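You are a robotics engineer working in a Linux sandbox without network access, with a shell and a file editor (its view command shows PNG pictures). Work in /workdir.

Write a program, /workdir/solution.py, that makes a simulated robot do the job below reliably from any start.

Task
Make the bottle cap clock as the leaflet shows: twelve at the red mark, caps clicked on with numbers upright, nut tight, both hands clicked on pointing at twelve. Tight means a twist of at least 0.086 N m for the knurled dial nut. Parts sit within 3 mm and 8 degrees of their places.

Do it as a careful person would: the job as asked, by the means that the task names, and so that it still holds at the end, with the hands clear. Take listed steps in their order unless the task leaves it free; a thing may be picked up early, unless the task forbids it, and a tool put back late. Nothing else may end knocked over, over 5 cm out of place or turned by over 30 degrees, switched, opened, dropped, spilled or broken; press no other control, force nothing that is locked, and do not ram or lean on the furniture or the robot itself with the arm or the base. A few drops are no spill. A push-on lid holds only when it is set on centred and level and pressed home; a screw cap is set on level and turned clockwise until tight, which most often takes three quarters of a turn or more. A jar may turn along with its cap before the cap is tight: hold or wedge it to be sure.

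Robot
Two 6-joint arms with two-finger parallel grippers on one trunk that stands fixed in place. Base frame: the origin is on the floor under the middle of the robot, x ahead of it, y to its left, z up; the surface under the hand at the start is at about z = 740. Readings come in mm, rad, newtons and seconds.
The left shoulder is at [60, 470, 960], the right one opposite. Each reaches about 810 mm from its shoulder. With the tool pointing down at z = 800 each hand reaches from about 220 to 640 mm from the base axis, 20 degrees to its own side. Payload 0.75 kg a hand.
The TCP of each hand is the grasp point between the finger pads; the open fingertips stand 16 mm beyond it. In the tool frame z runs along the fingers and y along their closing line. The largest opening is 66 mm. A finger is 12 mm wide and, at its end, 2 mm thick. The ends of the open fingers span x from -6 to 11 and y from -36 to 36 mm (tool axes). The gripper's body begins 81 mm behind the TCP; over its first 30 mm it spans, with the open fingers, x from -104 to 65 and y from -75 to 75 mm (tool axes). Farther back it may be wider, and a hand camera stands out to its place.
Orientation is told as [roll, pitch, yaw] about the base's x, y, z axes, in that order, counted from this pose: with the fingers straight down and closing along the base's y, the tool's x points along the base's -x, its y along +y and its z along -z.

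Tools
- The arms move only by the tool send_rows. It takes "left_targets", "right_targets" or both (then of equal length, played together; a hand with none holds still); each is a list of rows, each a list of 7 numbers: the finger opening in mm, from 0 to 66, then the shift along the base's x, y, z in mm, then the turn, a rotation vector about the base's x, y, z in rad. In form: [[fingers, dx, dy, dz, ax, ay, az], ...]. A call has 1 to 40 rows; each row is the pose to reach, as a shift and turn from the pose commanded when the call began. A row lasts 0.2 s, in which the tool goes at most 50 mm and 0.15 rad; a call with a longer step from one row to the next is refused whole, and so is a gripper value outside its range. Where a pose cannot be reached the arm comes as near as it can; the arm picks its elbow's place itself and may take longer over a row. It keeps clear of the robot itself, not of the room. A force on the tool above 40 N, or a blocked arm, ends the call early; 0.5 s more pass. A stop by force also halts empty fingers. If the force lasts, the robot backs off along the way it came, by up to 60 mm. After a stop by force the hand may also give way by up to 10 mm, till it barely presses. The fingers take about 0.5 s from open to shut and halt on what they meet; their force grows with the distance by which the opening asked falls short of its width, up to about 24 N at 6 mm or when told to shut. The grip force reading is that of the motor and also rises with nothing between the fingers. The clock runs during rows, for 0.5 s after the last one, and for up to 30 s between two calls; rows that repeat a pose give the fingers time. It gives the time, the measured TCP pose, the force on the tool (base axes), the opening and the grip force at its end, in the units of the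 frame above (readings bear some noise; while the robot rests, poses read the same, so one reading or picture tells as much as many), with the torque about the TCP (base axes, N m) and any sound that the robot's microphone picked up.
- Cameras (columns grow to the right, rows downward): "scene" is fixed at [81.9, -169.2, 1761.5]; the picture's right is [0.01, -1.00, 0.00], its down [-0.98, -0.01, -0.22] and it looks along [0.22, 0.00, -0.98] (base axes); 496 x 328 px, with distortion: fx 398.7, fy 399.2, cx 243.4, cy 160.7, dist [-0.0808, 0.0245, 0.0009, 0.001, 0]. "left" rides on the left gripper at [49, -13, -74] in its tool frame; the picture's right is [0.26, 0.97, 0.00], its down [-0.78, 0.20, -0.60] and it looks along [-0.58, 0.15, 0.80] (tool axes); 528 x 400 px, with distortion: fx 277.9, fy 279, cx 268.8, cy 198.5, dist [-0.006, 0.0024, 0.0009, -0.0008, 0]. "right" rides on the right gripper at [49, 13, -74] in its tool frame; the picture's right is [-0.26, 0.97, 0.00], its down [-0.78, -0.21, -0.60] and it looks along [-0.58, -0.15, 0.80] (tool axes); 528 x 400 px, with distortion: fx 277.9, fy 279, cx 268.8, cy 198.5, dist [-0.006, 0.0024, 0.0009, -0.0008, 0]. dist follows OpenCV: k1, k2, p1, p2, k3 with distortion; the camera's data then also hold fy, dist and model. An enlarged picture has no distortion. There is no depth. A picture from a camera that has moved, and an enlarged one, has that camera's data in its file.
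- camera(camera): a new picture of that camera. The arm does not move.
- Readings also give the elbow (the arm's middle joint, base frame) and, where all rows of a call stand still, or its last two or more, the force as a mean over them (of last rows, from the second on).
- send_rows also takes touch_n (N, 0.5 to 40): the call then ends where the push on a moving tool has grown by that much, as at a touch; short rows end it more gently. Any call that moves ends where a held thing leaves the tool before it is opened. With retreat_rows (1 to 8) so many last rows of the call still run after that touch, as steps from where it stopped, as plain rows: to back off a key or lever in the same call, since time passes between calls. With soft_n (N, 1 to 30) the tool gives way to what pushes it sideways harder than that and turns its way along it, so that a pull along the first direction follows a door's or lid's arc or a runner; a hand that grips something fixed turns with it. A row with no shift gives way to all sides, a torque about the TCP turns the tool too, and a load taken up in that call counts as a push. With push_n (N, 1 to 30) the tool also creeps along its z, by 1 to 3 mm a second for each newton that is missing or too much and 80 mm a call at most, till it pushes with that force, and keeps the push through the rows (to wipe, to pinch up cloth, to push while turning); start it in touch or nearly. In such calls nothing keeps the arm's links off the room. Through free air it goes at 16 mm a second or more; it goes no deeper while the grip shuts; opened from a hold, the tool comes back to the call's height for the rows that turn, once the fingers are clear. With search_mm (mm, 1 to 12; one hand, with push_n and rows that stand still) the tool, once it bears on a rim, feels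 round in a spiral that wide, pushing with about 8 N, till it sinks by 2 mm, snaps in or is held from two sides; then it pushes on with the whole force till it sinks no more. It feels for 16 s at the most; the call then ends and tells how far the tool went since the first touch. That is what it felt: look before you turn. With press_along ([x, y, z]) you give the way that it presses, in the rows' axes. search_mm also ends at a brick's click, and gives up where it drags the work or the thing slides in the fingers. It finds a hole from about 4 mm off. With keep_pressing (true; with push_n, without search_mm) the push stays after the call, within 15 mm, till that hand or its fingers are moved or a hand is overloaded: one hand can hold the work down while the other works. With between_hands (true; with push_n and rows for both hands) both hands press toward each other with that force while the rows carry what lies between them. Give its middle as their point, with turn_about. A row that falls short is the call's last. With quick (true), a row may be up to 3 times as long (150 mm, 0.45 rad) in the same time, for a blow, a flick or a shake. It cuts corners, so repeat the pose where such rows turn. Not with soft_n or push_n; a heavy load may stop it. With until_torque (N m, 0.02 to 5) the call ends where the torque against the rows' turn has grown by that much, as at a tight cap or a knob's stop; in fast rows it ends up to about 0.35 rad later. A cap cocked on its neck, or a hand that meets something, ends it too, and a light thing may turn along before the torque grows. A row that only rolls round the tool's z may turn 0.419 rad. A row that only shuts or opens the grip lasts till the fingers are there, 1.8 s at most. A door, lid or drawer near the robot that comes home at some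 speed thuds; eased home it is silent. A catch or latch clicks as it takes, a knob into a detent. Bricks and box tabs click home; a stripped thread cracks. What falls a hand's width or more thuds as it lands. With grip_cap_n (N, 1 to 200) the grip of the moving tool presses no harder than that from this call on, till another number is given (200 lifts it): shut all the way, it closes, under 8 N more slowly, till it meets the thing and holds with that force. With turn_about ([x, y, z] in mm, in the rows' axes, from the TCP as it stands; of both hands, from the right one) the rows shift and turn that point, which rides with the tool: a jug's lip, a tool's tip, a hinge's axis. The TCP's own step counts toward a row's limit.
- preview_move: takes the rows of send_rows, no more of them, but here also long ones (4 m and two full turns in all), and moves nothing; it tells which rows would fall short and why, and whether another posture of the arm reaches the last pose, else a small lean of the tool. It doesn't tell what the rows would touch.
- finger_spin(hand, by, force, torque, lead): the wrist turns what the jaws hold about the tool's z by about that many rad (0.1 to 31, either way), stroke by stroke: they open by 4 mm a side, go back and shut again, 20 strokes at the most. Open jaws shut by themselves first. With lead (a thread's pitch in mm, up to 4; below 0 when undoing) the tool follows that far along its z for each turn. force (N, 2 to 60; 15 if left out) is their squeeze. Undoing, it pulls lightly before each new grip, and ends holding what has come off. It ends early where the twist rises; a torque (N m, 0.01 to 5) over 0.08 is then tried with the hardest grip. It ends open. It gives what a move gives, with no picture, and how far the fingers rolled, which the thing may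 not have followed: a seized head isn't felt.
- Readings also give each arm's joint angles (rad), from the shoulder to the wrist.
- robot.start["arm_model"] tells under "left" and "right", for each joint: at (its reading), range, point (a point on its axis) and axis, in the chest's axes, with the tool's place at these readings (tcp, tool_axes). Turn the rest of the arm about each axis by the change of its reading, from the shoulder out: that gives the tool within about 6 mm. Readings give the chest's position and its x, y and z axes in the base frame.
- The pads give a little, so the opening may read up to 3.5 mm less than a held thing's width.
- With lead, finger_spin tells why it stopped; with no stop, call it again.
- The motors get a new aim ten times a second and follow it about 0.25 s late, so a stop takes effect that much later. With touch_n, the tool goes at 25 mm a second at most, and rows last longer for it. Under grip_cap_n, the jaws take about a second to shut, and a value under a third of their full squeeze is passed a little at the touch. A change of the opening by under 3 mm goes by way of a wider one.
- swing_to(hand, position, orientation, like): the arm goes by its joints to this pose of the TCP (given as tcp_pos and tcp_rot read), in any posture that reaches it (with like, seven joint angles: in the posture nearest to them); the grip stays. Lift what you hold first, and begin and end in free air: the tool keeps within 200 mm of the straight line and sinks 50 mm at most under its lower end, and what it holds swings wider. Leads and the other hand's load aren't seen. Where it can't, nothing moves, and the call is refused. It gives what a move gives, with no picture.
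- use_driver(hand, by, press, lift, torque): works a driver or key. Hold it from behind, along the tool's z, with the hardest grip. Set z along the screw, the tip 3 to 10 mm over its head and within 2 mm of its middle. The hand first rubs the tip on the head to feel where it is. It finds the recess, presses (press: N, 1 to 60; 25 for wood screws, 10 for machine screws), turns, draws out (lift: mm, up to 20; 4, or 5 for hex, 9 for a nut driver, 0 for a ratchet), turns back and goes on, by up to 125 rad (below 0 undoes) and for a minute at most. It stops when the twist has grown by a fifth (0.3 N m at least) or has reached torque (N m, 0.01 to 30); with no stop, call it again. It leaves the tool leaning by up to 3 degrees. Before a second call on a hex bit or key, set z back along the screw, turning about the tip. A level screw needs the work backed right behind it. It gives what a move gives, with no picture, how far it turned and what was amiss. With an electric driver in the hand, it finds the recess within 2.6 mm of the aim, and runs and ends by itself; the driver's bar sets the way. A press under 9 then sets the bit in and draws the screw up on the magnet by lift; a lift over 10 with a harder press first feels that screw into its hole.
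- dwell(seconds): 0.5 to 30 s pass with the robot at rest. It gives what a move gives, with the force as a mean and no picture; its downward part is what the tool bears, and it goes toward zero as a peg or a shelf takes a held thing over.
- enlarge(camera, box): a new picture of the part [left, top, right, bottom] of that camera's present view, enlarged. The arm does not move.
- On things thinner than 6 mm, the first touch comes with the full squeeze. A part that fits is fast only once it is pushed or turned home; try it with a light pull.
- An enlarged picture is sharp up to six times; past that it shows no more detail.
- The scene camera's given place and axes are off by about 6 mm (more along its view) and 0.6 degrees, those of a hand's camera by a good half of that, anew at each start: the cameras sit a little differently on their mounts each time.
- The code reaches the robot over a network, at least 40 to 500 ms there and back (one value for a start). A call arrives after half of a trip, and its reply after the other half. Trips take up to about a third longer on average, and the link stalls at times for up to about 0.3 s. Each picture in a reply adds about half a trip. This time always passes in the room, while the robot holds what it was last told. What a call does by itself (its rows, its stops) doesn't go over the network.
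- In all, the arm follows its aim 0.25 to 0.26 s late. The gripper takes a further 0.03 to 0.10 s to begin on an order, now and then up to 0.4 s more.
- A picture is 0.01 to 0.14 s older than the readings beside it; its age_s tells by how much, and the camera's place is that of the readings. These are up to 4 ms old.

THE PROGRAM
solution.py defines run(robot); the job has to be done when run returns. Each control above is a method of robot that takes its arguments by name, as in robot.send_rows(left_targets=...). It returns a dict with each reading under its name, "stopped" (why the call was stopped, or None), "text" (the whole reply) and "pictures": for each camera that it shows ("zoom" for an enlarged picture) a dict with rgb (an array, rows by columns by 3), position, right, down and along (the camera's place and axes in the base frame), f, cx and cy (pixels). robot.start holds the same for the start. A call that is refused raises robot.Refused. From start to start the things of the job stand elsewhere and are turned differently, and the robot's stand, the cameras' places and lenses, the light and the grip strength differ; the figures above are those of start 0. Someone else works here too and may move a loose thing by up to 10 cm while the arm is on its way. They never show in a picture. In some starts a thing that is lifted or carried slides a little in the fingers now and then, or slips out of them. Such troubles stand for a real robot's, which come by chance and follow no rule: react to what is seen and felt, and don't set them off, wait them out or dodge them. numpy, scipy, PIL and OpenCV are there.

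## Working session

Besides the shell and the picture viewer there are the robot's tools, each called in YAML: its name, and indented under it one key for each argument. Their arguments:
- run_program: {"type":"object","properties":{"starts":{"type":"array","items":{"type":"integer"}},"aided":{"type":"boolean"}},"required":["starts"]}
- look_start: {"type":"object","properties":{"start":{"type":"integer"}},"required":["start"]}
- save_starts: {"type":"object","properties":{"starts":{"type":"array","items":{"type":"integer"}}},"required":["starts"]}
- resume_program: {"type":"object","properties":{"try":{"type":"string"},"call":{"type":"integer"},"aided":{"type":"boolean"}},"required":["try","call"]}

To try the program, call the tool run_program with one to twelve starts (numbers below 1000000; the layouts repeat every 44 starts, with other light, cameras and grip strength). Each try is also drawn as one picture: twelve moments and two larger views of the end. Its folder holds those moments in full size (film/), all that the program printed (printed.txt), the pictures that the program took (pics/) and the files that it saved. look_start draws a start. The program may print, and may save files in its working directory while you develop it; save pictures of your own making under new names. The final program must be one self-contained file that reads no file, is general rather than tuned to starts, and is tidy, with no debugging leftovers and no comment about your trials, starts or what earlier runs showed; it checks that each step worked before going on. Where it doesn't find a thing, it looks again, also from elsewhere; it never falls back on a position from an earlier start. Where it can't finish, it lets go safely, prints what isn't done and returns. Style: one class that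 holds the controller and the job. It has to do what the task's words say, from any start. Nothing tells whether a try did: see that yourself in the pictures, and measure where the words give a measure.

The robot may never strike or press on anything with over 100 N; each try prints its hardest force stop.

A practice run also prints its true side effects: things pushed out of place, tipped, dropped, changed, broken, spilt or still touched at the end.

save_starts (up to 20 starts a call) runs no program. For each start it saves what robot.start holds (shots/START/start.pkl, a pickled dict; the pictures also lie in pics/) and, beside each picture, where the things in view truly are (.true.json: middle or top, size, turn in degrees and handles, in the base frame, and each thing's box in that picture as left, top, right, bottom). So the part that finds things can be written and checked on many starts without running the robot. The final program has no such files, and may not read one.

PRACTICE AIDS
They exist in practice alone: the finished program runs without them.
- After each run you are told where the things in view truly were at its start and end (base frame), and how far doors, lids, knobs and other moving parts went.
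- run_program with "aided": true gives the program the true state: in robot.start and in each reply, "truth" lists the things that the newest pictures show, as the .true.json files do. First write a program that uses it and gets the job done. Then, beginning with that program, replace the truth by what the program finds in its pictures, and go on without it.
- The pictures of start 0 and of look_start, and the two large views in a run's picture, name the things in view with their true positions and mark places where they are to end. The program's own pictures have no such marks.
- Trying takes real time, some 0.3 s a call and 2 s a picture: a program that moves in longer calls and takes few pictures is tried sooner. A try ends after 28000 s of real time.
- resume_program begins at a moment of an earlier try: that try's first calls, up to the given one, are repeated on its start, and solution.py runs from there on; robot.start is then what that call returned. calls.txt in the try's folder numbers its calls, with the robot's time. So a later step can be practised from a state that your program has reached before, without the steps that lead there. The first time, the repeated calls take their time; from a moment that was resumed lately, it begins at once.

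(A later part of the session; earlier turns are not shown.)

```bash
cd /workdir; cat src/10_geom.py src/30_parts.py
```

```text
"""Assembles the bottle cap clock with two soft arms, guided by the hand cameras.

Lengths are in mm and angles in rad. A pose is a 4x4 matrix. The x axis of the
dial points at twelve, that of a cap to the top of its number and that of a
clock hand to its point; a part's origin is the middle of its top face.
"""
from contextlib import suppress
from itertools import product
from types import SimpleNamespace

import cv2
import numpy as np
from scipy import ndimage
from scipy.spatial.transform import Rotation

cv2.setNumThreads(1)

UP = np.array([0.0, 0.0, 1.0])
TOOL_DOWN = np.diag([-1.0, 1.0, -1.0])


# ---------------------------------------------------------------- geometry

def turn(vector):
    return cv2.Rodrigues(np.array(vector, float))[0]


def turn_vector(rotation):
    return Rotation.from_matrix(rotation).as_rotvec()


def about_z(angle):
    c, s = np.cos(angle), np.sin(angle)
    return np.array([[c, -s, 0], [s, c, 0], [0, 0, 1]])


def about_y(angle):
    c, s = np.cos(angle), np.sin(angle)
    return np.array([[c, 0, s], [0, 1, 0], [-s, 0, c]])


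def pose(position=(0, 0, 0), rotation=np.eye(3)):
    matrix = np.eye(4)
    matrix[:3, :3], matrix[:3, 3] = rotation, position
    return matrix


def nudge(six):
    """The pose made of a shift and a rotation vector."""
    return pose(six[:3], turn(six[3:6]))


def invert(matrix):
    return pose(-matrix[:3, :3].T @ matrix[:3, 3], matrix[:3, :3].T)


def apply(matrix, points):
    return np.asarray(points, float) @ matrix[:3, :3].T + matrix[:3, 3]


def raised(matrix, height):
    return pose(UP * height) @ matrix


def yaw_of(matrix):
    return np.arctan2(matrix[1, 0] - matrix[0, 1], matrix[0, 0] + matrix[1, 1])


def lean_of(matrix):
    return np.arccos(np.clip(matrix[2, 2], -1, 1))


def wrap(angle):
    return (angle + np.pi) % (2 * np.pi) - np.pi


def size(vector):
    return float(np.linalg.norm(vector))


def tool_pose(place, heading, lean, point):
    """The tool pose that has its `point` at `place`, the fingers leaning toward `heading`."""
    rotation = about_z(heading) @ about_y(-lean) @ TOOL_DOWN
    return pose(np.asarray(place, float) - rotation @ point, rotation)


def slopes(function, x, step):
    """A function's value and its derivatives by forward differences."""
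    value = function(x)
    steps = np.eye(len(x)) * step
    return value, np.stack([(function(x + s) - value) / s.sum() for s in steps], 1)


# -------------------------------------------------------------- kinematics

TURNING_JOINTS = [0, 1, 3, 4, 5, 6]


def make_arm(name, model, chest):
    """Link lengths and joint senses of one arm, from the robot's own model."""
    at, points, axes, limits = (np.array(model[key])[TURNING_JOINTS]
                                for key in ("at", "point", "axis", "range"))
    upper, fore, hand = points[2] - points[1], points[4] - points[2], model["tcp"] - points[4]
    signs = np.sign([axes[0, 2], 1, 1, axes[3] @ fore, 1, axes[5] @ hand])
    return SimpleNamespace(
        name=name, side=np.sign(points[1, 1]), shoulder=points[1] + chest, signs=signs,
        upper=size(upper), fore=size(fore), hand=size(hand),
        crook=np.arctan2(upper @ np.cross(axes[1], UP), upper[2]) - at[1],
        limits=np.sort(limits * signs[:, None], axis=1))


def forward(arm, q):
    """The tool's pose, and each joint's axis and a point on it."""
    base = about_z(q[0])
    fore = base @ about_y(q[1] + q[2])
    rolled = fore @ about_z(q[3])
    tool = rolled @ about_y(q[4]) @ about_z(q[5])
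    elbow = arm.shoulder + base @ about_y(q[1] + arm.crook)[:, 2] * arm.upper
    wrist = elbow + fore[:, 2] * arm.fore
    axes = np.array([UP, base[:, 1], base[:, 1], fore[:, 2], rolled[:, 1], tool[:, 2]])
    pivots = np.array([arm.shoulder, arm.shoulder, elbow, wrist, wrist, wrist])
    return pose(wrist + tool[:, 2] * arm.hand, tool), axes, pivots


def backward(arm, tool):
    """The joint angles for a tool pose with the elbow up, or None if it is too far."""
    wrist = tool[:3, 3] - tool[:3, 2] * arm.hand - arm.shoulder
    bend = (wrist @ wrist - arm.upper ** 2 - arm.fore ** 2) / (2 * arm.upper * arm.fore)
    if abs(bend) >= 1:
        return None
    bend = np.arccos(bend)
    base = np.arctan2(wrist[1], wrist[0])
    upper = (np.arctan2(size(wrist[:2]), wrist[2])
             - np.arctan2(arm.fore * np.sin(bend), arm.upper + arm.fore * np.cos(bend)))
    w = (about_z(base) @ about_y(upper + bend)).T @ tool[:3, :3]
    return np.array([base, upper - arm.crook, bend + arm.crook, np.arctan2(w[1, 2], w[0, 2]),
                     np.arccos(np.clip(w[2, 2], -1, 1)), np.arctan2(w[2, 1], -w[2, 0])])


def jacobian(arm, q, point=(0, 0, 0)):
    """How a point of the tool shifts and the tool turns with each joint."""
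    tool, axes, pivots = forward(arm, q)
    return np.vstack([np.cross(axes, apply(tool, point) - pivots).T, axes.T])


def weight_on_joints(arm, q):
    """The share of the arm's own weight that each joint bears, on an arbitrary scale."""
    tool, axes, pivots = forward(arm, q)
    ends = np.array([pivots[1], pivots[2], pivots[4], tool[:3, 3]])
    levers = (ends[1:, None] + ends[:-1, None]) / 2 - pivots
    moments = axes[:, 0] * levers[..., 1] - axes[:, 1] * levers[..., 0]
    return (moments * (np.arange(6) < np.array([[2], [4], [6]]))).sum(0) / 500


# --------------------------------------------------------------- the parts

# The printed digits 0 to 9 as polygons in twentieths of a mm; holes follow after a slash.
DIGITS = (
    "-112,-3 -109,-24 -103,-38 -95,-50 -78,-64 -46,-77 -16,-81 20,-82 62,-78 87,-70 103,-62 116,-50 124,-38 "
    "130,-20 132,2 129,23 122,40 111,55 95,66 75,74 48,80 -8,81 -49,75 -71,67 -88,56 -100,44 -106,31 "
    "-111,16 / -73,-6 -71,12 -63,22 -47,29 -18,33 29,34 68,29 87,19 93,2 90,-14 82,-24 63,-31 34,-34 "
    "-15,-34 -48,-29 -63,-23 -69,-15",
    "-108,-87 -74,-86 -74,-33 127,-33 126,12 88,70 51,70 86,14 -74,14 -74,72 -108,72",
    "-107,85 -107,-77 -68,-77 -68,24 -67,30 -58,25 -44,13 4,-45 24,-61 41,-70 61,-74 86,-71 105,-61 120,-43 "
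    "129,-13 128,27 116,56 96,73 76,81 63,83 60,38 77,32 87,24 92,12 93,-2 89,-14 82,-22 72,-26 58,-27 "
    "46,-23 29,-11 -19,44 -49,71 -74,85",
    "-108,-9 -104,-34 -95,-53 -83,-67 -64,-78 -36,-82 -13,-75 5,-58 15,-30 26,-54 39,-67 55,-74 77,-75 "
    "102,-68 120,-49 131,-21 132,15 125,43 111,64 90,78 67,84 64,38 83,31 90,22 94,9 93,-10 84,-23 69,-28 "
    "57,-27 47,-24 39,-17 34,-5 32,27 -5,28 -6,-6 -13,-23 -27,-32 -40,-33 -54,-30 -63,-23 -69,-14 -71,8 "
    "-64,26 -54,35 -37,41 -41,89 -75,77 -95,56 -107,27",
    "-106,-66 -57,-66 -56,-97 -22,-97 -23,-66 128,-65 128,-14 -22,84 -57,85 -57,-21 -105,-21 / -22,46 "
    "81,-21 -22,-21",
    "-99,-43 -81,-66 -58,-80 -34,-85 -11,-84 6,-80 19,-74 33,-63 43,-49 49,-32 52,-1 39,31 92,27 96,25 "
    "96,-71 129,-71 129,69 0,76 0,34 14,13 14,-11 7,-24 -3,-32 -16,-37 -35,-37 -55,-31 -64,-22 -69,-11 "
    "-71,4 -67,21 -58,31 -42,38 -46,84 -64,78 -78,71 -90,59 -99,44 -105,26 -107,-9",
    "-109,-9 -104,-35 -95,-52 -86,-63 -73,-72 -54,-80 -24,-83 -1,-79 16,-71 31,-59 41,-41 45,-20 44,1 38,18 "
    "22,36 46,34 69,29 82,21 90,11 94,0 92,-15 86,-25 72,-33 78,-77 106,-64 122,-48 129,-27 131,1 128,20 "
    "120,38 107,53 93,63 75,72 45,80 -7,82 -48,76 -71,66 -86,55 -96,44 -104,28 -108,11 / -73,-9 -73,5 "
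    "-66,18 -52,28 -36,32 -19,33 -4,28 6,17 11,4 10,-11 4,-23 -6,-31 -21,-35 -41,-35 -58,-30 -68,-21",
    "-107,48 -107,9 -106,0 -66,-3 -20,-16 27,-38 89,-77 127,-76 126,83 92,83 87,80 88,-24 86,-32 29,6 "
    "-20,32 -64,45 -94,49",
    "-108,-13 -102,-39 -93,-58 -80,-71 -60,-81 -31,-83 -7,-75 8,-61 18,-37 29,-58 43,-70 63,-77 85,-76 "
    "106,-67 117,-55 125,-41 132,-12 131,21 126,40 117,56 105,68 90,76 69,79 49,75 30,61 18,39 8,61 -6,75 "
    "-26,83 -54,83 -79,73 -96,54 -107,25 / 36,-13 33,-3 35,14 42,24 51,29 63,32 81,31 92,25 99,16 101,3 "
    "99,-13 92,-23 83,-28 69,-30 53,-29 42,-23 / -75,-14 -77,4 -74,16 -69,26 -58,34 -41,37 -21,35 -8,29 "
    "0,17 3,4 1,-15 -7,-27 -16,-33 -30,-36 -54,-34 -67,-27",
    "-108,-1 -104,-22 -96,-39 -83,-54 -69,-63 -50,-72 -23,-79 29,-81 71,-75 94,-66 109,-56 121,-42 129,-25 "
    "133,8 125,42 111,63 96,73 80,80 52,83 25,79 6,71 -9,59 -18,44 -23,23 -22,3 -15,-18 0,-35 -23,-34 "
    "-45,-28 -59,-20 -68,-8 -70,3 -69,18 -62,28 -47,36 -53,79 -79,69 -97,51 -106,29 / 11,-2 12,12 17,23 "
    "30,32 47,36 65,35 81,30 91,21 97,7 94,-11 85,-22 73,-28 54,-32 37,-31 23,-24 15,-14",
)
UNDERLINE = [(-8.28, -3.76), (-7.07, -3.76), (-7.07, 3.76), (-8.28, 3.76)]
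CAP_COLOURS = ("red", "teal", "yellow")
TEETH = 21
FLIP = pose([0, 0, -6], turn([np.pi, 0, 0]))     # from a cap's top to its open side, and back
TILTS = [pose(rotation=turn(0.4 * about_z(k * np.pi / 4)[:, 0])) for k in range(8)]


def number_edge(hour):
    """The edge of the number that is printed on a cap."""
    text = str(hour)
    scale, shifts = (1, [(0, 0)]) if len(text) == 1 else (0.845, [(0.2, 4.04), (0.2, -4.02)])
    shapes = [UNDERLINE] if hour in (6, 9) else []
    for digit, shift in zip(text, shifts):
        for shape in DIGITS[int(digit)].split("/"):
            shapes.append(np.array([corner.split(",") for corner in shape.split()], float) * scale / 20 + shift)
    return (*joined(polygon(shape, 0, 0.8) for shape in shapes), "dark" if hour % 3 == 2 else "light")


def cap_outline(hour):
    """A cap's number, the shoulder on its far side and the teeth on its near side; from below, all its teeth."""
    phases = (np.arange(TEETH)[:, None] + [-0.25, -0.125, 0.125, 0.25]).ravel() * 2 * np.pi
    outward = np.array([about_z(phase / TEETH - np.pi / 2)[:, 0] for phase in phases])
    radii = 15.2 + 0.92 * np.cos(phases)[:, None]
    teeth = outward * radii - 6 * UP
    flanks = outward + np.cross(UP, outward) * 0.92 * TEETH * np.sin(phases)[:, None] / radii
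    flanks /= np.linalg.norm(flanks, axis=1, keepdims=True)
    shoulder, number, colour = circle(13.38, -0.7, 60), number_edge(hour), CAP_COLOURS[hour % 3]

    def outline(eye):
        if eye[2] < 0:
            return [(*only(outward @ eye < -0.35 * eye[2], teeth, flanks), colour)]
        return [number, (*only(shoulder[1] @ eye < -0.4 * eye[2], *shoulder), colour),
                (*only(outward @ eye > -0.1 * eye[2], teeth, flanks), colour)]

    return outline


def washer_outline(eye):
    points, normals = circle(4.3, 0, 24)
    return [(*cylinder(eye, 8, -1.5, 0, 48), "yellow"), (*prism(eye, points, -normals, -1.5, 0), "yellow")]


def nut_outline(eye):
    return [(*cylinder(eye, 9.9, -5.6, -0.4, 60), "yellow"), (*circle(4.9, -6 * (eye[2] < 0), 30), "crease")]


def hand_outline(colour, hole, side):
    """A clock hand: a round hub with a hole, and a blade given by the corners of one side."""
    points, normals = polygon([(x, -y) for x, y in side] + side[::-1], 0, 1.5)
    blade = only(np.abs(points[:, 0]) > 10, points, normals)
    points, normals = circle(8, 0, 48)
    hub = only(np.abs(points[:, 1]) > 5.5, points, normals)
    return lambda eye: [(*prism(eye, *blade, -5.5, -2), colour), (*prism(eye, *hub, -5.5, 0), colour),
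                        (*circle(hole, -5.5 * (eye[2] < 0), 20), "crease")]


def new_part(name, kind, radius, height, depth, seat, heights, colour=None, outline=None, hour=None):
    """`depth` is how far down the fingertips take it and `seat` its place in the dial's frame.

    `heights` over the seat tell where it first meets its peg or the shaft, where it is surely on,
    and how far it is lowered before it is pressed or let go. Along its x axis it covers `spine`
    and has `widths` where it can be gripped. `pose` is where it lies, if known, `stand` where it
    waited at first, and `lost_at` where it was when it went missing.
    """
    return SimpleNamespace(
        name=name, kind=kind, radius=radius, height=height, depth=depth, seat=pose(seat), heights=heights,
        colour=colour, outline=outline, hour=hour, spine=[0], widths={0: 2 * radius},
        pose=None, stand=None, lost_at=None, fell=False, presses=0, clicked=False, done=False)


def new_hand(name, level, colour, hole, tail, waist, point):
    side = [(-20, tail), (-7, 4), (7, 4), waist, (point, 0.5)]
    hand = new_part(name, "hand", 8, 5.5, 4.8, level * UP, (27 - level, 4.5, 2), colour,
                    hand_outline(colour, hole, side))
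    hand.spine = [0, -8, -15, *np.arange(8, point, 8)]
    hand.widths.update({x: 2 * np.interp(x, *zip(*side)) for x in (-15, *range(15, waist[0] + 2, 8))})
    return hand


def make_parts():
    """The parts in the leaflet's order."""
    caps = [new_part(f"cap {hour}", "cap", 15.7, 6, 7.4, peg_place(hour) + 5.7 * UP, (3, 5, 2.8),
                     CAP_COLOURS[hour % 3], cap_outline(hour), hour) for hour in [12, *range(1, 12)]]
    return caps + [new_part("washer", "washer", 8, 1.5, 4, 1.5 * UP, (21.5, 8, 5), "yellow", washer_outline),
                   new_part("nut", "nut", 10, 6, 5.6, 7.5 * UP, (20, 11, 7), "yellow", nut_outline),
                   new_hand("hour hand", 15, "dark", 2.8, 5.2, (32, 7.3), 51.8),
                   new_hand("minute hand", 21, "blue", 1.9, 5.4, (46, 5.7), 73.8)]


def is_round(part):
    return part.kind in ("washer", "nut")


def is_overturned(where):
    return where[2, 2] < 0


def upper_side(where):
    """The frame of the side that is up, in the frame of a part with this pose."""
    return FLIP if is_overturned(where) else np.eye(4)


def is_near_seat(part, error):
    """Whether a part with this pose relative to its seat needs no more than to be pressed or screwed home."""
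    slack, askew = (4.5, 0.135) if part.clicked or part.kind == "nut" else (3, 0.08)
    return (error is not None and size(error[:2, 3]) < slack and error[2, 3] < (3 if part.kind == "washer" else 11)
            and lean_of(error) < 0.2 and (is_round(part) or abs(yaw_of(error)) < askew))


def is_fast(part, error):
    """Whether a part other than the nut, with this pose relative to its seat, is home."""
    return is_near_seat(part, error) and (part.clicked or part.kind == "washer")


def hull_of(part):
    """Points that enclose a part, in its own frame."""
    rims = [circle(part.radius, z, 12)[0] for z in (0, -part.height)]
    return np.vstack(rims + ([part.outline(100 * UP)[0][0][::3]] if part.kind == "hand" else []))


def cylinders_of(part, where, radius):
    """Upright cylinders (x, y, radius, top) that stand for a part with a pose."""
    top = where @ upper_side(where)
    middles = apply(top, [(along, 0, 0) for along in part.spine])
    return np.array([(x, y, radius, z + radius * np.sin(lean_of(top))) for x, y, z in middles])


def stand_of(part):
    """Upright cylinders for the post, or the two bars, on which a part waited."""
    if part.kind != "hand":
        return cylinders_of(part, raised(part.stand, -min(part.height, 3)), 0.7 * part.radius)
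    tops = apply(part.stand, [(x, y, -part.height) for x in (-15, max(part.widths)) for y in (-11, -4, 4, 11)])
    return np.insert(tops, 2, 4.5, axis=1)


def gaps_between(these, those):
    """The level distances from each of some upright cylinders to each of others."""
    return np.linalg.norm(these[:, None, :2] - those[:, :2], axis=2) - these[:, 2:3] - those[:, 2]


def width_at(part, grip):
    """How wide a part is where a tool pose in its frame grips it."""
    return part.widths[min(part.widths, key=lambda along: abs(along - apply(grip, TIP)[0]))]


def is_blank(view, frame):
    """Whether nothing is printed on the middle of a cap."""
    flat = plan_view(view, channel(view, "light"), frame, 6, 0.25)[0]
    return np.percentile(np.abs(flat - cv2.GaussianBlur(flat, (0, 0), 4)), 90) < 0.08


def fit_part(view, part, frame, spread):
    """Fits a part's outline from a frame that may be off by a shift, a rise and a tilt. None if it fails."""
    scale = view.focal[0] / frame[2, 3]
    shift, rise, tilt = spread
    reaches = [max(2.0, round(scale * width)) for width in (1.6, 1.2, 0.8, 0.4, 0.25, 0.2)]
    close = max(0.7, scale * (0.3 if part.kind == "nut" else 0.25 if part.hour else 0.2))
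    fit = fit_outline(view, frame, part.outline, [shift, shift, rise, tilt, tilt, 1e-6 if is_round(part) else 0.05],
                      reaches, close=close)
    eye = invert(fit.frame)[:3, 3]
    whole = [len(edge[0]) for edge in part.outline(eye)]
    hits, seen = fit.counts[0]
    if not part.hour:
        has_hole = part.kind == "washer" or fit.counts[-1][0] >= 0.25 * fit.counts[-1][1]
        good = hits > 0.65 * seen and fit.hits > 0.4 * min(sum(whole), 120) and has_hole
    elif eye[2] < 0:
        good = hits > 0.65 * seen and seen > 0.35 * whole[0] and is_blank(view, fit.frame)
    else:
        good = hits > 0.85 * seen and seen > 0.8 * whole[0]
    return fit if good and fit.share > 0.55 else None


def spot_part(view, part, frame, reach, count, least=0.15):
    """Frames within `reach` of a frame's origin at which something has a part's colour and size."""
    if part.kind == "hand":
        return match_outline(view, frame, part.outline, reach, 2.0, np.arange(90) * np.pi / 45, count, least)
    disc = [(*circle(part.radius - 0.5, -part.height / 2, 40), part.colour)]
    return match_outline(view, frame, lambda eye: disc, reach, 1.2, [0], count, least)


def best_of(fits):
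    return max(filter(None, fits), key=lambda fit: fit.share, default=None)


def seek_part(view, part, frame, reach, turned, spread):
    """Finds a part within `reach` of a frame and turned by no more than so much. None if not there."""
    step = 0.035 if part.kind == "hand" else 0.1
    if part.hour and invert(frame)[2, 3] < 0:
        step, turned = 0.05, np.pi / TEETH
    yaws = [0] if is_round(part) else np.arange(-round(turned / step), round(turned / step) + 1) * step
    starts = match_outline(view, frame, part.outline, reach, 1.0 if part.kind == "hand" else 0.5, yaws, 2)
    return best_of(fit_part(view, part, start, spread) for start in starts)
```

```bash
cd /workdir; sed -n 1,340p src/60_job.py
```

```text
    # ---- finding the dial and the parts

    def go_to_view(self, place, turn_by=0, arms=None):
        """Takes the arm that is most at ease to where it overlooks a place. None if neither can."""
        views = []
        for arm in arms or self.arms:
            away = place - arm.shoulder
            for lean in (-0.3, -0.1, 0.1, 0.3):
                goal = tool_pose(place, np.arctan2(away[1], away[0]) + turn_by * (lean < 0.2), lean, VIEW_POINT)
                views.append((self.strain(arm, goal), lean + size(away) / 1000, goal, arm))
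        strain, _, goal, arm = min(views, key=lambda view: view[0] + view[1])
        if strain > 1:
            return None
        self.travel(arm, goal, opening=None if arm.part else 66)
        return arm

    def find_dial(self, arms=None):
        """Overlooks the dial where it was, or else seeks it all over the table. Gives the arm that has seen it."""
        last = self.dial()[:3, 3]
        spots = [np.array([x, y, last[2]]) for x in (330, 440, 540) for y in (-300, -170, -50, 70, 200)]
        for spot in [last] + sorted(spots, key=lambda spot: size(spot - last)):
            for turn_by in (0, 1):
                arm = self.go_to_view(spot, turn_by, arms)
                if arm and self.see_dial(arm) is not None:
                    return arm
        raise Setback("the dial is nowhere to be seen")

    def calibrate(self, arm):
        """Learns an arm's errors from pictures of the dial in many postures."""
        before = self.estimate.copy(), self.covariance.copy()
        for least in (6, 5, 4, 3):
            self.estimate, self.covariance = before[0].copy(), before[1].copy()
            arm.sights, fingers_seen, self.dial_known = [], 0, False
            self.find_dial([arm])
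            away = (self.dial()[:3, 3] - arm.shoulder) * [1, 1, 0]
            heading = np.arctan2(away[1], away[0])
            for turn_by, lean, back, height in ((0, 0, 30, 90), (-1.3, 0, 20, 80), (1.3, 0, 20, 80), (0, 0.5, 50, 70),
                                                (0.6, 0.5, 40, 60), (-0.6, 0.5, 40, 60), (2.2 * arm.side, 0, 40, 70),
                                                (0, -0.2, 70, 70), (0, 0.2, 0, 60), (0, 0, 30, 45)):
                goals = [tool_pose(self.dial()[:3, 3] - away / size(away) * (back + more) + UP * height,
                                   heading + turn_by, lean, TIP) for more in range(0, 180, 20)]
                goal = next((goal for goal in goals if self.strain(arm, goal) < 1), None)
                if goal is not None:
                    self.travel(arm, goal, opening=40)
                    if turn_by == 0 and lean == 0 or not fingers_seen:
                        fingers_seen += self.learn_from_fingers(arm)
                    self.see_dial(arm)
            misfits = [size(self.dial_misfit(arm, *sight)[:3]) for sight in arm.sights]
            debug('calibrated', arm.name, fingers_seen, np.round(misfits, 1), self.estimate[DIAL])
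            if fingers_seen and len(misfits) >= least and sorted(misfits)[-2] < 2:
                arm.calibrated, arm.sights = True, []
                return
        raise Setback(f"the {arm.name} arm's pictures of the dial do not agree")

    def survey(self, parts, near=None):
        """Looks over the table, nearest to a place first, until it has seen these parts. Each time from another side."""
        middle, turn_by = self.dial()[:3, 3], (0, 1.2, -1.2)[self.surveys % 3]
        views = [(middle + [x, y, POST_TOP], turn_by) for xs in ((-5, -75), (60, -130))
                 for y in (240, -230, -310, 320, 130, -130, 0) for x in xs]
        if near is not None:
            views.sort(key=lambda view: size(view[0][:2] - near[:2]))
            views[:0] = [(np.array([*near[:2], middle[2]]), angle) for angle in (0, 1.2, -1.2)]
        for spot, angle in views:
            if arm := self.go_to_view(spot, angle):
                self.identify(arm, spot)
                debug('survey', arm.name, spot, [part.name for part in parts if part.pose is None])
            if all(part.pose is not None for part in parts):
                return
        self.surveys += 1

    def identify(self, arm, spot):
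        """Enlarges whatever looks like a missing part in the hand's picture, and notes the parts it finds."""
        view = self.look(arm)
        debug(None, view=view, arm=arm)
        camera, dial = self.camera(arm, view), self.dial()[:3, 3]
        missing = [part for part in self.parts if not part.done and part.pose is None]
        for (kind, colour), one in {(part.kind, part.colour): part for part in missing}.items():
            alike = [part for part in self.parts if not part.done and (part.kind, part.colour) == (kind, colour)]
            least = LIKENESS[kind] - 0.12 * (one.lost_at is not None)
            for on_dial in (False, True):
                level = pose([*spot[:2], dial[2] + (one.height if on_dial else POST_TOP)])
                for frame in spot_part(view, one, invert(camera) @ level, 170, 8, least):
                    guess = camera @ frame
                    past_rim = size(guess[:2, 3] - dial[:2]) - DIAL_RADIUS
                    if (past_rim < 5 if on_dial else past_rim > -15) and any(
                            part.pose is None for part in alike) and not self.is_taken(guess, colour):
                        self.read_part(arm, alike, guess)

    def is_taken(self, guess, colour):
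        """Whether a part of this colour is known to lie at a place."""
        places = [self.place_of(part) for part in self.parts if part.colour == colour and (part.hour or not part.done)]
        return any(size(place[:2, 3] - guess[:2, 3]) < 12 for place in places if place is not None)

    def place_of(self, part):
        return self.dial() @ part.seat if part.done else part.pose

    def read_part(self, arm, alike, guess):
        """Tells from an enlarged picture which of some like parts lies at a place, if any.

        One that went missing may lie aslant or overturned.
        """
        part = alike[0]
        view = self.look(arm, apply(guess, hull_of(part)), 14 if part.kind == "hand" else 7)
        camera = self.camera(arm, view)
        frame, reach, turned, ways = invert(camera) @ guess, 6, np.pi, [np.eye(4)]
        lost = [part for part in alike if part.pose is None and part.lost_at is not None]
        if part.kind == "hand":
            middle = hull_of(part)[:, 0].max() - 20
            reach, turned, ways = 16, 0.15, [np.eye(4), pose([middle, 0, 0], about_z(np.pi))]
        rounds = [(alike, ways), (lost, [way @ tilt for way in ways for tilt in TILTS])]
        if not is_round(part):
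            rounds.append((lost, [way @ tilt @ FLIP for way in ways for tilt in [np.eye(4)] + TILTS]))
        for parts, ways in rounds:
            spreads = [(3, 5, 0.1 if part.hour or part.lost_at is not None else 0.005) for part in parts]
            fits = [(fit, part) for part, spread in zip(parts, spreads) for way in ways
                    if (fit := seek_part(view, part, frame @ way, reach, turned, spread))
                    and MAT - 10 < (camera @ fit.frame)[2, 3] - self.dial()[2, 3] < 35]
            if fits:
                fit, part = max(fits, key=lambda entry: entry[0].share)
                self.note(part, camera @ fit.frame)
                debug('found', part.name, part.pose[:3, 3], lean_of(part.pose), view=view, arm=arm, part=part, fit=fit, expected=guess)
                return
        debug(None, view=view, arm=arm, part=part, expected=guess)

    def note(self, part, seen):
        """Notes where a part lies: level if it is nearly so, and on the dial or the mat if it is nearly there."""
        side = upper_side(seen)
        top = seen @ side
        if lean_of(top) < 0.1:
            top = pose(top[:3, 3], about_z(yaw_of(top)))
            room = top[2, 3] - part.height - self.floor_under(part, top)
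            top = raised(top, -room if abs(room) < 3 or -5 < room < 0 else 0)
        part.pose = top @ side
        if part.stand is None and part.lost_at is None:
            part.stand = part.pose

    def lose(self, part, near):
        part.pose, part.lost_at, part.fell = None, near, True

    def floor_under(self, part, where):
        """The height of the surface under a place, of those that are wider than a part."""
        things = self.obstacles(part)
        under = ((np.linalg.norm(things[:, :2] - where[:2, 3], axis=1) < things[:, 2])
                 & (things[:, 2] > part.radius + 2) & (things[:, 3] < where[2, 3] + 5))
        return things[under, 3].max(initial=self.dial()[2, 3] + MAT)

    def see_part(self, arm, part, expected, reach, turned, spread):
        """A part's pose from an enlarged picture of where it is expected, or None.

        The two sides of a clock hand look nearly alike; one that has fallen may show the other.
        """
        view = self.look(arm, apply(expected, hull_of(part)), reach + 2)
        camera = self.camera(arm, view)
        frame = invert(camera) @ expected
        fit = fit_part(view, part, frame, spread)
        if fit is None or fit.share < 0.75:
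            other = seek_part(view, part, frame, reach + 3, turned, (spread[0], 2 * spread[1], min(4 * spread[2], 0.2)))
            fit = other if fit is None or other and other.share > fit.share + 0.05 else fit
        if part.kind == "hand" and part.fell and expected is part.pose:
            other = seek_part(view, part, frame @ FLIP, reach + 3, turned, (2, 2, 0.1))
            debug('  sides', fit and fit.share, other and other.share)
            fit = other if fit is None or other and other.share > fit.share + 0.09 else fit
        debug(None, view=view, arm=arm, part=part, fit=fit, expected=expected)
        return fit and camera @ fit.frame

    # ---- choosing grips

    def obstacles(self, but):
        """What stands on the table, as upright cylinders: x, y, radius and top."""
        x, y, z = self.dial()[:3, 3]
        mat = z + MAT if but.pose is None else min(z + MAT, but.pose[2, 3] - but.height)
        things = [(x, y, 1000, mat), (x, y, DIAL_RADIUS, z), (x, y, 4, z + 9), (x, y, 1.7, z + 21.5)]
        for part in self.parts:
            if part.hour and part is not but:
                things.append((*apply(self.dial(), peg_place(part.hour))[:2], PEG_RADIUS, z + PEG_HEIGHT))
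            if part is not but and self.place_of(part) is not None:
                things.extend(cylinders_of(part, self.place_of(part), part.radius))
            if part.stand is not None:
                things.extend(stand_of(part))
        return np.array(things)

    def crowding(self, arm, tool, opening, things):
        """How hard a tool pose is: under 1 if the arm reaches it and nothing is in the way."""
        strain = max(self.strain(arm, tool), self.strain(arm, raised(tool, 25)))
        if strain >= 1:
            return strain
        points = apply(tool, gripper_points(opening, self.mount(arm)))
        things = things[things[:, 3] > points[:, 2].min() + 1.5]
        gaps = np.maximum(np.linalg.norm(points[:, None, :2] - things[:, :2], axis=2) - things[:, 2],
                          points[:, 2:] - things[:, 3])
        return max(strain, (5 - gaps.min(initial=5)) / 4)

    def grip_depth(self, part):
        """How far down the fingertips take a part as it lies, and whether they then touch what it lies on."""
        top = part.pose @ upper_side(part.pose)
        room = max(top[2, 3] - self.floor_under(part, top) - 8 * lean_of(top), part.height)
        depth = 4.5 if is_overturned(part.pose) else part.depth
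        return min(depth, room), room < depth + 1

    def fit_fingers(self, arm, part, grip, things):
        """The crowding and the opening of the fingers round a part as it lies. Less play counts as harder."""
        for play in PLAYS:
            opening = width_at(part, grip) + play
            crowding = self.crowding(arm, part.pose @ grip, opening, things)
            if crowding < 1:
                return crowding + (play < PLAYS[0]), opening
        return np.inf, opening

    def grips(self, part, most_lean, anywhere):
        """The ways to take a part as it lies, each with a cost. Only with `anywhere` also by a clock hand's blade."""
        side, depth = upper_side(part.pose), self.grip_depth(part)[0]
        ways = [(0, 0, heading) for heading in np.arange(24) * np.pi / 12]
        if part.kind == "hand":
            ways = [(2 * abs(skew), 0, end + skew) for end in (0, np.pi) for skew in np.arange(-3, 4) * 0.15]
            ways += [(0.5 + 0.01 * abs(along - 25), along, end)
                     for end in (0, np.pi) for along in part.widths if along and anywhere]
        depths = [depth] + [depth - 1.7] * int(depth > 4.2 and lean_of(part.pose @ side) > 0.05)
        return [(cost + 1.5 * abs(lean) + 0.4 * (depth - deep), heading,
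                 side @ pose([along, 0, 0]) @ grip_for(deep, heading, lean))
                for lean in LEANS if lean <= most_lean for cost, along, heading in ways for deep in depths]

    def plan(self, part, targets, most_lean=0.6, anywhere=False):
        """The easiest arm, grip and target for carrying a part. None if there is none.

        `targets` are pairs of a cost and a pose, the cheapest first.
        """
        things, yaw, best = self.obstacles(part), yaw_of(part.pose @ upper_side(part.pose)), (np.inf, None)
        for (base, heading, grip), arm in product(self.grips(part, most_lean, anywhere), self.arms):
            base += 0.05 * abs(wrap(yaw + heading + 0.5 * arm.side))
            if base + targets[0][0] >= best[0]:
                continue
            at_pick, opening = self.fit_fingers(arm, part, grip, things)
            for cost, target in targets:
                if base + cost + at_pick >= best[0]:
                    break
                there = self.crowding(arm, raised(target @ grip, part.heights[-1]), width_at(part, grip) + PLAYS[0], things)
                if there < 1 and base + cost + max(at_pick, there) < best[0]:
                    best = base + cost + max(at_pick, there), (arm, grip, target)
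        return best[1]

    def plan_press(self, part):
        """The easiest arm and tool pose for pressing on a part's top. None if there is none."""
        things, presses = self.obstacles(part), []
        for lean, arm, heading in product(LEANS[:-1], self.arms, np.arange(24) * np.pi / 12):
            goal = part.pose @ grip_for(0, heading, lean)
            crowding = self.crowding(arm, goal, PRESS_OPENING, things)
            if crowding < 1:
                roll = wrap(yaw_of(part.pose) + heading + 0.5 * arm.side)
                presses.append((crowding + 1.5 * abs(lean) + 0.05 * abs(roll), (arm, goal)))
        return min(presses, key=lambda press: press[0], default=(0, None))[1]

    def lay_cost(self, where):
        """How unhandy a pose on the dial is: turned from twelve, or far from one of the arms."""
        far = max(size(where[:2, 3] - arm.shoulder[:2]) for arm in self.arms)
        return 3 * abs(wrap(yaw_of(where) - yaw_of(self.dial()))) + far / 30

    def has_room(self, part, where, things):
        """Whether a pose lies flat on the dial's face, with room for the fingers round the part's middle."""
        dial, body = self.dial(), cylinders_of(part, where, part.radius)
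        gaps = gaps_between(body, things[things[:, 3] > dial[2, 3] + 1]).min(1)
        return (abs(body[0, 3] - dial[2, 3] - part.height) < 2 and size(body[0, :2] - dial[:2, 3]) < PEG_RING
                and gaps[0] > 13 and gaps.min() > 3)

    def room_on_dial(self, part):
        """Poses in which a part can lie on the dial's face, each with its cost, the cheapest first."""
        things = self.obstacles(part)
        rings = (0.48, 0.36, 0.6) if part.kind == "hand" else (0.48,)
        angles = (0, 0.4, -0.4, 0.8, -0.8, 1.3, -1.3, 2, -2, 2.6, -2.6, np.pi)
        places = [self.dial() @ pose(peg_place(hour) * ring + part.height * UP, about_z(angle))
                  for ring, hour, angle in product(rings, range(2, 11), angles)]
        return sorted(((self.lay_cost(place), place) for place in places if self.has_room(part, place, things)),
                      key=lambda entry: entry[0])

    def free_place(self, arm, part, grip):
        """Where an arm can lay a part on the dial's face, with a grip from the side that is to be up. Or None."""
        things, opening = self.obstacles(part), width_at(part, grip) + PLAYS[0]
        return next((room for _, room in self.room_on_dial(part)
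                     if self.crowding(arm, raised(room @ grip, 4), opening, things) < 0.8), None)

    def plan_meeting(self, part, giver, first, taker):
        """The pose in which one hand holds a part out with a first grip, and the other's grip. Or None.

        The other takes it crosswise, or at the far end of a blade, and has to be able to lay it down.
        """
        def unease(arm, tool):
            q = self.joints_for(arm, tool)
            return np.inf if q is None else max(abs(q[3]) / 2.9, abs(q[5]) / 2.7, 0.4 / max(q[4], 0.01), q[4] / 2.1,
                                                q[1] / 1.15)

        along = max(part.widths, key=lambda along: abs(along - apply(first, TIP)[0]))
        heading = np.arctan2(first[1, 1], first[0, 1]) if along == 0 else 0
        meetings = []
        for lean, side in product((0.35, 0.55), (0, np.pi)):
            grip = pose([along, 0, 0]) @ grip_for(8.4, heading + side, lean)
            if self.free_place(taker, part, grip) is not None:
                places = [pose(MEETING, turn([-taker.side * tilt, 0, 0]) @ about_z(roll))
                          for tilt, roll in product((1.1, 1.3, 1.5), np.arange(12) * np.pi / 6)]
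                meetings += [(max(unease(giver, place @ first), unease(taker, place @ grip), 0.55 + 0.6 * lean),
                              place, grip) for place in places]
        worst, place, grip = min(meetings, key=lambda meeting: meeting[0], default=(np.inf, None, None))
        debug('  meeting', worst)
        return (place, grip) if worst < 1 else None

    # ---- handling a part

    def approach(self, arm, part, grip, opening):
        """Brings the fingers round a part that lies at its pose, looking at it on the way."""
        self.travel(arm, drawn_back(part.pose, grip, 22), opening=max(opening + 12, 40))
        for height, reach in ((22, 8), (0, 2)):
            tilted = lean_of(part.pose @ upper_side(part.pose)) > 0.05
            seen = self.see_part(arm, part, part.pose, reach, 0.3, (2, 3 if height else 1, 0.1 if tilted else 0.02))
            if seen is None and height:
                self.lose(part, part.pose[:3, 3])
                raise Setback(f"the {part.name} is not where it was")
            if seen is not None:
                debug('  seen', height, seen[:3, 3] - part.pose[:3, 3], lean_of(seen))
                tilt = lean_of(invert(part.pose) @ seen)
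                self.note(part, seen)
                if tilt > 0.2:
                    raise Setback(f"the {part.name} has tipped")
            self.close_in(arm, part.pose, grip, opening if height else None, 1.2 if self.grip_depth(part)[1] else -0.2)
        debug('  at grip', self.gap(arm, part.pose @ grip, TIP))

    def close_in(self, arm, where, grip, opening, short):
        """Brings the tool to just short of a grip: from afar if an opening is given, else the last little way."""
        goal, axes = drawn_back(where, grip, short), where[:3, :3]
        if opening:
            self.glide(arm, drawn_back(where, grip, 10), opening=opening)
            self.settle(arm, drawn_back(where, grip, 10), TIP, 1.5, 2, axes)
            self.glide(arm, goal, speed=30)
        self.settle(arm, goal, TIP, *((1.5, 1.5) if opening else (0.7, 0.7)), axes)

    def grasp(self, arm, part, where, down=0):
        """Shuts the fingers on a part that has a pose between them."""
        held = invert(self.tool(arm)) @ where
        self.set_fingers(arm, 0, down)
        debug('  width', arm.width)
        if not (-2.2 if part.hour else -3.6) < arm.width - width_at(part, invert(held)) < 1.5:
            raise Setback(f"the fingers did not close well on the {part.name}")
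        arm.part, arm.held = part, held
```

```bash
cd /workdir; sed -n 341,641p src/60_job.py
```

```text
    def pick(self, arm, part, grip):
        """Takes a part from where it lies. If it lies flat, the fingertips go right down to the surface."""
        self.approach(arm, part, grip, self.fit_fingers(arm, part, grip, self.obstacles(part))[1] + 0.5)
        flat = self.grip_depth(part)[1]
        if flat:
            self.glide(arm, raised(part.pose @ grip, -1.2), speed=15, free=False)
            debug('  touch', self.gap(arm, part.pose @ grip, TIP))
        self.grasp(arm, part, part.pose, 4 * flat)
        arm.taken_from, part.pose, part.presses = part.pose, None, 0

    def see_held(self, arm):
        """Measures anew how the part lies between the fingers. False if it cannot be made out."""
        part, before = arm.part, arm.held
        spread = (1.5, 1, 0.05) if part.hour else (1.5, 0.3, 0.02)
        seen = self.see_part(arm, part, self.tool(arm) @ before, 3, 0.4, spread)
        if seen is not None:
            arm.held = invert(self.tool(arm)) @ seen
        debug('  held', arm.width, seen is not None, (invert(before) @ arm.held)[:3, 3], turn_vector((invert(before) @ arm.held)[:3, :3]) * 57.3)
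        return seen is not None

    def line_up(self, arm, target):
        """Brings the held part just over a pose in the dial's frame. Gives the tool's pose for setting it there."""
        part = arm.part
        for _ in range(4):
            goal, seen = self.dial() @ target @ invert(arm.held), False
            if self.crowding(arm, raised(goal, part.heights[-1]), 2 * part.radius + 7, self.obstacles(part)) > 1.3:
                raise Setback(f"the {part.name} cannot be brought to its place with this grip")
            self.travel(arm, raised(goal, part.heights[0] + 9))
            for across, upward in ((1.5, 1.5), (0.6 if part.hour else 0.3, 1.2)):
                dial = self.see_dial(arm)
                if dial is None or size(self.gap(arm, dial @ target @ invert(arm.held), TIP)[:2]) > 10:
                    self.find_dial([arm])
                    break
                debug('  dial', dial[:3, 3] - self.dial()[:3, 3])
                seen |= self.see_held(arm)
                goal, point = dial @ target @ invert(arm.held), apply(arm.held, -UP * part.height)
                self.settle(arm, raised(goal, part.heights[0] + 2.5), point, across, upward)
            else:
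                debug('  hover', self.gap(arm, goal, point))
                if not seen:
                    raise Setback(f"the {part.name} lies askew between the fingers")
                return goal, point
        raise Setback("the dial cannot be made out from close by")

    def sink(self, arm, goal, point, enough, feel=False):
        """Lowers the tool lightly until it is `enough` over a pose or meets something. Gives the height left.

        With `feel` it seeks a way on where it is held up.
        """
        height, misses = self.gap(arm, goal, point)[2], 0
        while height > enough and misses <= (3 if feel else 1):
            if misses and feel:
                self.circle_round(arm, goal, point, 0.6 * misses)
            self.glide(arm, raised(goal, max(self.gap(arm, goal, point)[2] - 4, -1.5)), speed=15, free=False)
            before, height = height, self.gap(arm, goal, point)[2]
            misses = misses + 1 if height > before - 0.7 else 0
            debug('   down', self.gap(arm, goal, point))
        return height

    def circle_round(self, arm, goal, point, radius):
        """Rubs a point of the tool round its goal with the wrist alone, bearing down lightly."""
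        angles = np.arange(21) * np.pi / 4
        radii = radius * np.minimum(1, np.minimum(angles, angles[-1] - angles) / 2)
        shifts = np.c_[radii * np.cos(angles), radii * np.sin(angles)] - self.gap(arm, goal, point)[:2]
        slope = jacobian(arm, arm.q, point)
        steps = np.zeros((len(angles), 6))
        steps[:, 3:5] = np.linalg.solve(slope[:2, 3:5], shifts.T).T
        down = np.linalg.solve(slope, [0, 0, -3, 0, 0, 0])
        lead = np.clip(np.diff(steps, axis=0, prepend=0) / 0.001, -1, 1) + np.sign(down) * [0, 1, 1, 0, 0, 0]
        self.send(arm, self.aim(arm, arm.q) + down + steps + lead * arm.band)
        debug('   felt', radius, self.gap(arm, goal, point))

    def push(self, arm, part, goal, point, forces):
        """Presses down over a tool pose with ever more force, until the part is heard to click."""
        for force in forces:
            if part.clicked:
                return
            q = self.joints_for(arm, raised(goal, self.gap(arm, goal, point)[2]))
            self.send(arm, [self.aim(arm, arm.q if q is None else q) + self.load(arm, -UP * force, point)] * 3)
            debug('   push', force, self.gap(arm, goal, point))

    def let_go(self, arm):
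        """Opens the fingers without pulling at what they hold, and draws them up."""
        part, arm.part = arm.part, None
        part.pose, part.lost_at = self.tool(arm) @ arm.held, apply(self.tool(arm), TIP)
        self.set_fingers(arm, width_at(part, invert(arm.held)) + 8, 2.5)
        self.glide(arm, raised(self.tool(arm), 24), speed=60, free=False)

    def set_down(self, arm, where):
        """Lays the held part on whatever is at a pose."""
        part = arm.part
        self.travel(arm, raised(where @ invert(arm.held), 12))
        self.see_held(arm)
        goal, point = where @ invert(arm.held), apply(arm.held, -UP * part.height / 2)
        self.settle(arm, raised(goal, 6), point, 1, 1.5)
        self.sink(arm, goal, point, 0.5)
        self.let_go(arm)
        self.note(part, pose([*part.pose[:2, 3], where[2, 3]], part.pose[:3, :3]))

    def lay_aside(self, arm):
        """Lays the held part back where it came from, but a cap or what has fallen rather on the dial's face."""
        part, place = arm.part, arm.taken_from
        if part.hour or part.fell:
            with suppress(Setback):
                self.find_dial([arm])
                side = FLIP if arm.held[2, 2] > 0 else np.eye(4)
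                room = self.free_place(arm, part, side @ invert(arm.held))
                place = place if room is None else room @ side
        if self.holds(arm):
            self.set_down(arm, place)

    def put_on(self, arm, target):
        """Sets the held part onto its peg or the shaft. A clock hand is pushed home before it is let go."""
        part = arm.part
        for _ in range(3):
            goal, point = self.line_up(arm, target)
            part.clicked = False
            if self.sink(arm, goal, point, part.heights[-1], feel=not part.hour) < part.heights[1]:
                break
        else:
            raise Setback(f"the {part.name} does not go on")
        if part.kind == "hand":
            self.push(arm, part, goal, point, (5, 9, 13))
        self.let_go(arm)

    def press_home(self, part):
        """Presses on a part's top with the fingertips. Gives the arm."""
        plan = self.plan_press(part)
        if plan is None:
            self.bring_dial([part], urgent=True)
            raise Setback(f"no finger reaches the {part.name}")
        arm, goal = plan
        point = apply(invert(goal), part.pose[:3, 3])
        self.travel(arm, raised(goal, 14), opening=PRESS_OPENING)
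        self.settle(arm, raised(goal, 9 if part.name == "hour hand" else 4), point, 0.7, 1.5)
        self.sink(arm, goal, point, 0.5)
        self.push(arm, part, goal, point, (8, 14, 20, 26))
        part.presses += 1
        self.glide(arm, raised(goal, 24), speed=60, free=False)
        self.set_fingers(arm, 44)
        return arm

    def misplacement(self, arm, part):
        """Sees where a part lies, and gives its pose relative to its seat. None if it is not near there."""
        height = part.pose[2, 3] - (self.dial() @ part.seat)[2, 3] if part.kind == "nut" else 0
        for turn_by in (0.5, -0.5, None):
            dial = self.see_dial(arm)
            if dial is not None:
                seen = self.see_part(arm, part, raised(dial @ part.seat, height), 4, 0.4, (2, 2, 0.04))
                if seen is not None:
                    error = invert(dial @ part.seat) @ seen
                    part.pose = self.dial() @ part.seat @ error
                    debug('  result', error[:3, 3], turn_vector(error[:3, :3]) * 57.3, part.clicked)
                    return error
            if turn_by is not None:
                arm = self.go_to_view((self.dial() @ part.seat)[:3, 3] - 25 * UP, turn_by) or arm
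        self.dial_known = False
        self.lose(part, (self.dial() @ part.seat)[:3, 3])
        return None

    def turn_over(self, part):
        """One hand takes an overturned part and holds it out to the other, which lays it down the right way up."""
        plan = self.plan(part, [(0, raised(part.pose, 30))], anywhere=True)
        meeting = None
        if plan is not None:
            giver, first, _ = plan
            taker = next(arm for arm in self.arms if arm is not giver)
            meeting = self.plan_meeting(part, giver, first, taker)
        if meeting is None:
            self.bring_dial([part], urgent=True)
            raise Setback(f"the hands cannot turn the {part.name} over")
        where, grip = meeting
        debug('turn over', part.name, giver.name)
        self.pick(giver, part, first)
        self.rise(giver)
        self.see_held(giver)
        self.glide(giver, raised(self.tool(giver), 70), where @ invert(giver.held))
        self.settle(giver, where @ invert(giver.held), TIP, 3, 3)
        taker.parked, where = False, self.tool(giver) @ giver.held
        self.glide(taker, drawn_back(where, grip, 110), opening=56)
        for back, reach, spread in ((50, 20, (3, 6, 0.06)), (22, 8, (2, 3, 0.04)), (0, 3, (2, 1, 0.02))):
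            if back:
                self.glide(taker, drawn_back(where, grip, back), speed=80)
            else:
                self.close_in(taker, where, grip, width_at(part, grip) + (11 if part.hour else 18), 0)
            seen = self.see_part(taker, part, where, reach, np.pi if part.hour and back == 50 else 0.3, spread)
            debug('  off', seen is not None and (self.tool(giver) @ giver.held)[:3, 3] - seen[:3, 3])
            if seen is not None:
                grip = pose(rotation=about_z(-yaw_of(invert(where) @ seen) * (part.kind != "hand"))) @ grip
                where = seen
        self.close_in(taker, where, grip, None, 0)
        self.grasp(taker, part, where)
        taker.taken_from, giver.part = giver.taken_from @ FLIP, None
        self.back_off(giver)
        self.lay_aside(taker)

    def back_off(self, arm):
        """Opens an empty hand and draws it out from whatever is between its fingers."""
        self.set_fingers(arm, max(arm.width + 10, 30))
        if size(self.tool(arm)[:3, 3] - MEETING) < 75:
            self.glide(arm, self.tool(arm) @ pose(-70 * UP), speed=60)
        self.rise(arm)

    def twist_on(self, arm, idle, step):
        """Turns the gripped nut through one stroke of the wrist. Gives the twist that it has taken.

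        `idle` collects the torque readings of a nut that runs freely.
        """
        start, width = arm.q, arm.width
        middle = apply(forward(arm, start)[0], NUT_POINT)
        command = self.aim(arm, start) + self.load(arm, -6 * UP, NUT_POINT)
        q, twist, most = start, 0, 0
        while q[5] < STROKE - 0.01 and twist < NUT_TWIST:
            angle = min(STROKE - q[5], step if twist < 0.06 else max(0.06, (NUT_TWIST + 0.01 - twist) / NUT_RISE))
            rows, count = [], int(angle / 0.13) + 1
            for _ in range(count):
                last, q = q, q + [0, 0, 0, 0, 0, angle / count]
                drift = middle - apply(forward(arm, q)[0], NUT_POINT)
                q[3:5] += np.linalg.solve(jacobian(arm, q, NUT_POINT)[:2, 3:5], drift[:2])
                rows.append(command + q - start + np.clip((q - last) / 0.001, -1, 1) * arm.band)
            torques = []
            while not torques or len(torques) < 4 and torques[0] - np.median(idle) > 0.05:
                self.send(arm, rows[-1:] if torques else rows + rows[-1:])
                torques.append(self.reply[f"{arm.name}_torque"][2])
            twist = np.mean(torques) - np.median(idle)
            most = max(most, twist if len(torques) > 1 else 0)
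            idle.append(torques[0])
            debug('   twist', q[5], twist, arm.width, apply(forward(arm, arm.q)[0], NUT_POINT) - middle)
            if width - arm.width > 1.5 or size((apply(forward(arm, arm.q)[0], NUT_POINT) - middle)[:2]) > 2.5:
                break
        return most

    def tighten(self, nut):
        """Screws the nut down stroke by stroke, until it has taken the twist that makes it tight."""
        def grip(arm, roll):
            away = nut.pose[:3, 3] - arm.shoulder
            goal = tool_pose(nut.pose[:3, 3] - UP * nut.depth, np.arctan2(away[1], away[0]) - roll, 0, NUT_POINT)
            return invert(nut.pose) @ goal

        def strain(arm):
            return self.strain(arm, nut.pose @ grip(arm, 0))

        nut.pose = pose(nut.pose[:3, 3])
        self.bring_dial([nut], UPRIGHT_REACH, urgent=min(map(strain, self.arms)) > 1)
        arm = min(self.arms, key=strain)
        if strain(arm) > 1.2:
            raise Setback("no hand can stand upright over the nut")
        self.approach(arm, nut, grip(arm, -STROKE), 29)
        idle, slips = [0.05], 0
        for stroke in range(24):
            height = nut.pose[2, 3] - (self.dial() @ nut.seat)[2, 3]
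            if stroke > 9 and height > 4:
                nut.presses = 2
                raise Setback("the nut does not take the thread")
            self.set_fingers(arm, 0)
            if arm.width < 17:
                raise Setback("the fingers did not close well on the nut")
            twist = self.twist_on(arm, idle, 1.3 if height > 2.5 else 0.35)
            debug(' stroke', height, twist, np.median(idle))
            self.set_fingers(arm, 30, 2.5)
            slips += twist > TIGHT + 0.012
            if height < 2.2 and (twist >= NUT_TWIST or slips >= 3):
                self.dial_known = False
                self.rise(arm)
                return
            self.follow(arm, np.linspace(arm.q, np.r_[arm.q[:5], -STROKE], 8)[1:], free=False)
            seen = self.see_part(arm, nut, raised(nut.pose, -0.5), 4, 0, (2, 1, 0.01))
            if seen is None:
                raise Setback("the nut is not to be seen between the fingers")
            self.estimate[DIAL_PLACE[:2]], nut.pose = seen[:2, 3], pose(seen[:3, 3])
            self.settle(arm, nut.pose @ grip(arm, -STROKE), NUT_POINT, 0.6, 0.9)
        raise Setback("the nut does not get tight")

    def move_dial(self, place):
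        """Draws the dial by its pin to another place. False if no hand can."""
        pin = self.pin
        pin.pose = self.dial() @ pin.seat
        plan = self.plan(pin, [(0, pose([*place, pin.pose[2, 3]], pin.pose[:3, :3]))], 0.8)
        if plan is None:
            return False
        arm, grip, target = plan
        self.travel(arm, raised(pin.pose @ grip, 12), opening=24)
        dial = self.see_dial(arm)
        if dial is None or size(dial[:2, 3] - pin.pose[:2, 3]) > 15:
            raise Setback("the dial is not where it was")
        goal = pose(dial[:3, 3] - pin.pose[:3, 3] + pin.seat[:3, 3]) @ pin.pose @ grip
        self.glide(arm, goal, speed=40)
        self.settle(arm, goal, TIP, 1, 1)
        self.set_fingers(arm, 0)
        start = self.tool(arm)
        if arm.width > 0.5:
            self.glide(arm, pose(target[:3, 3] - pin.pose[:3, 3]) @ start, speed=25, free=False)
        debug('  dragged', arm.width, self.tool(arm)[:3, 3] - start[:3, 3])
        self.drawn += self.gap(arm, start, TIP)[:2]
        self.shift_dial(pose(self.gap(arm, start, TIP)) @ self.dial())
        self.set_fingers(arm, 24)
        self.dial_known = False
        self.find_dial([arm])
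        return True
```

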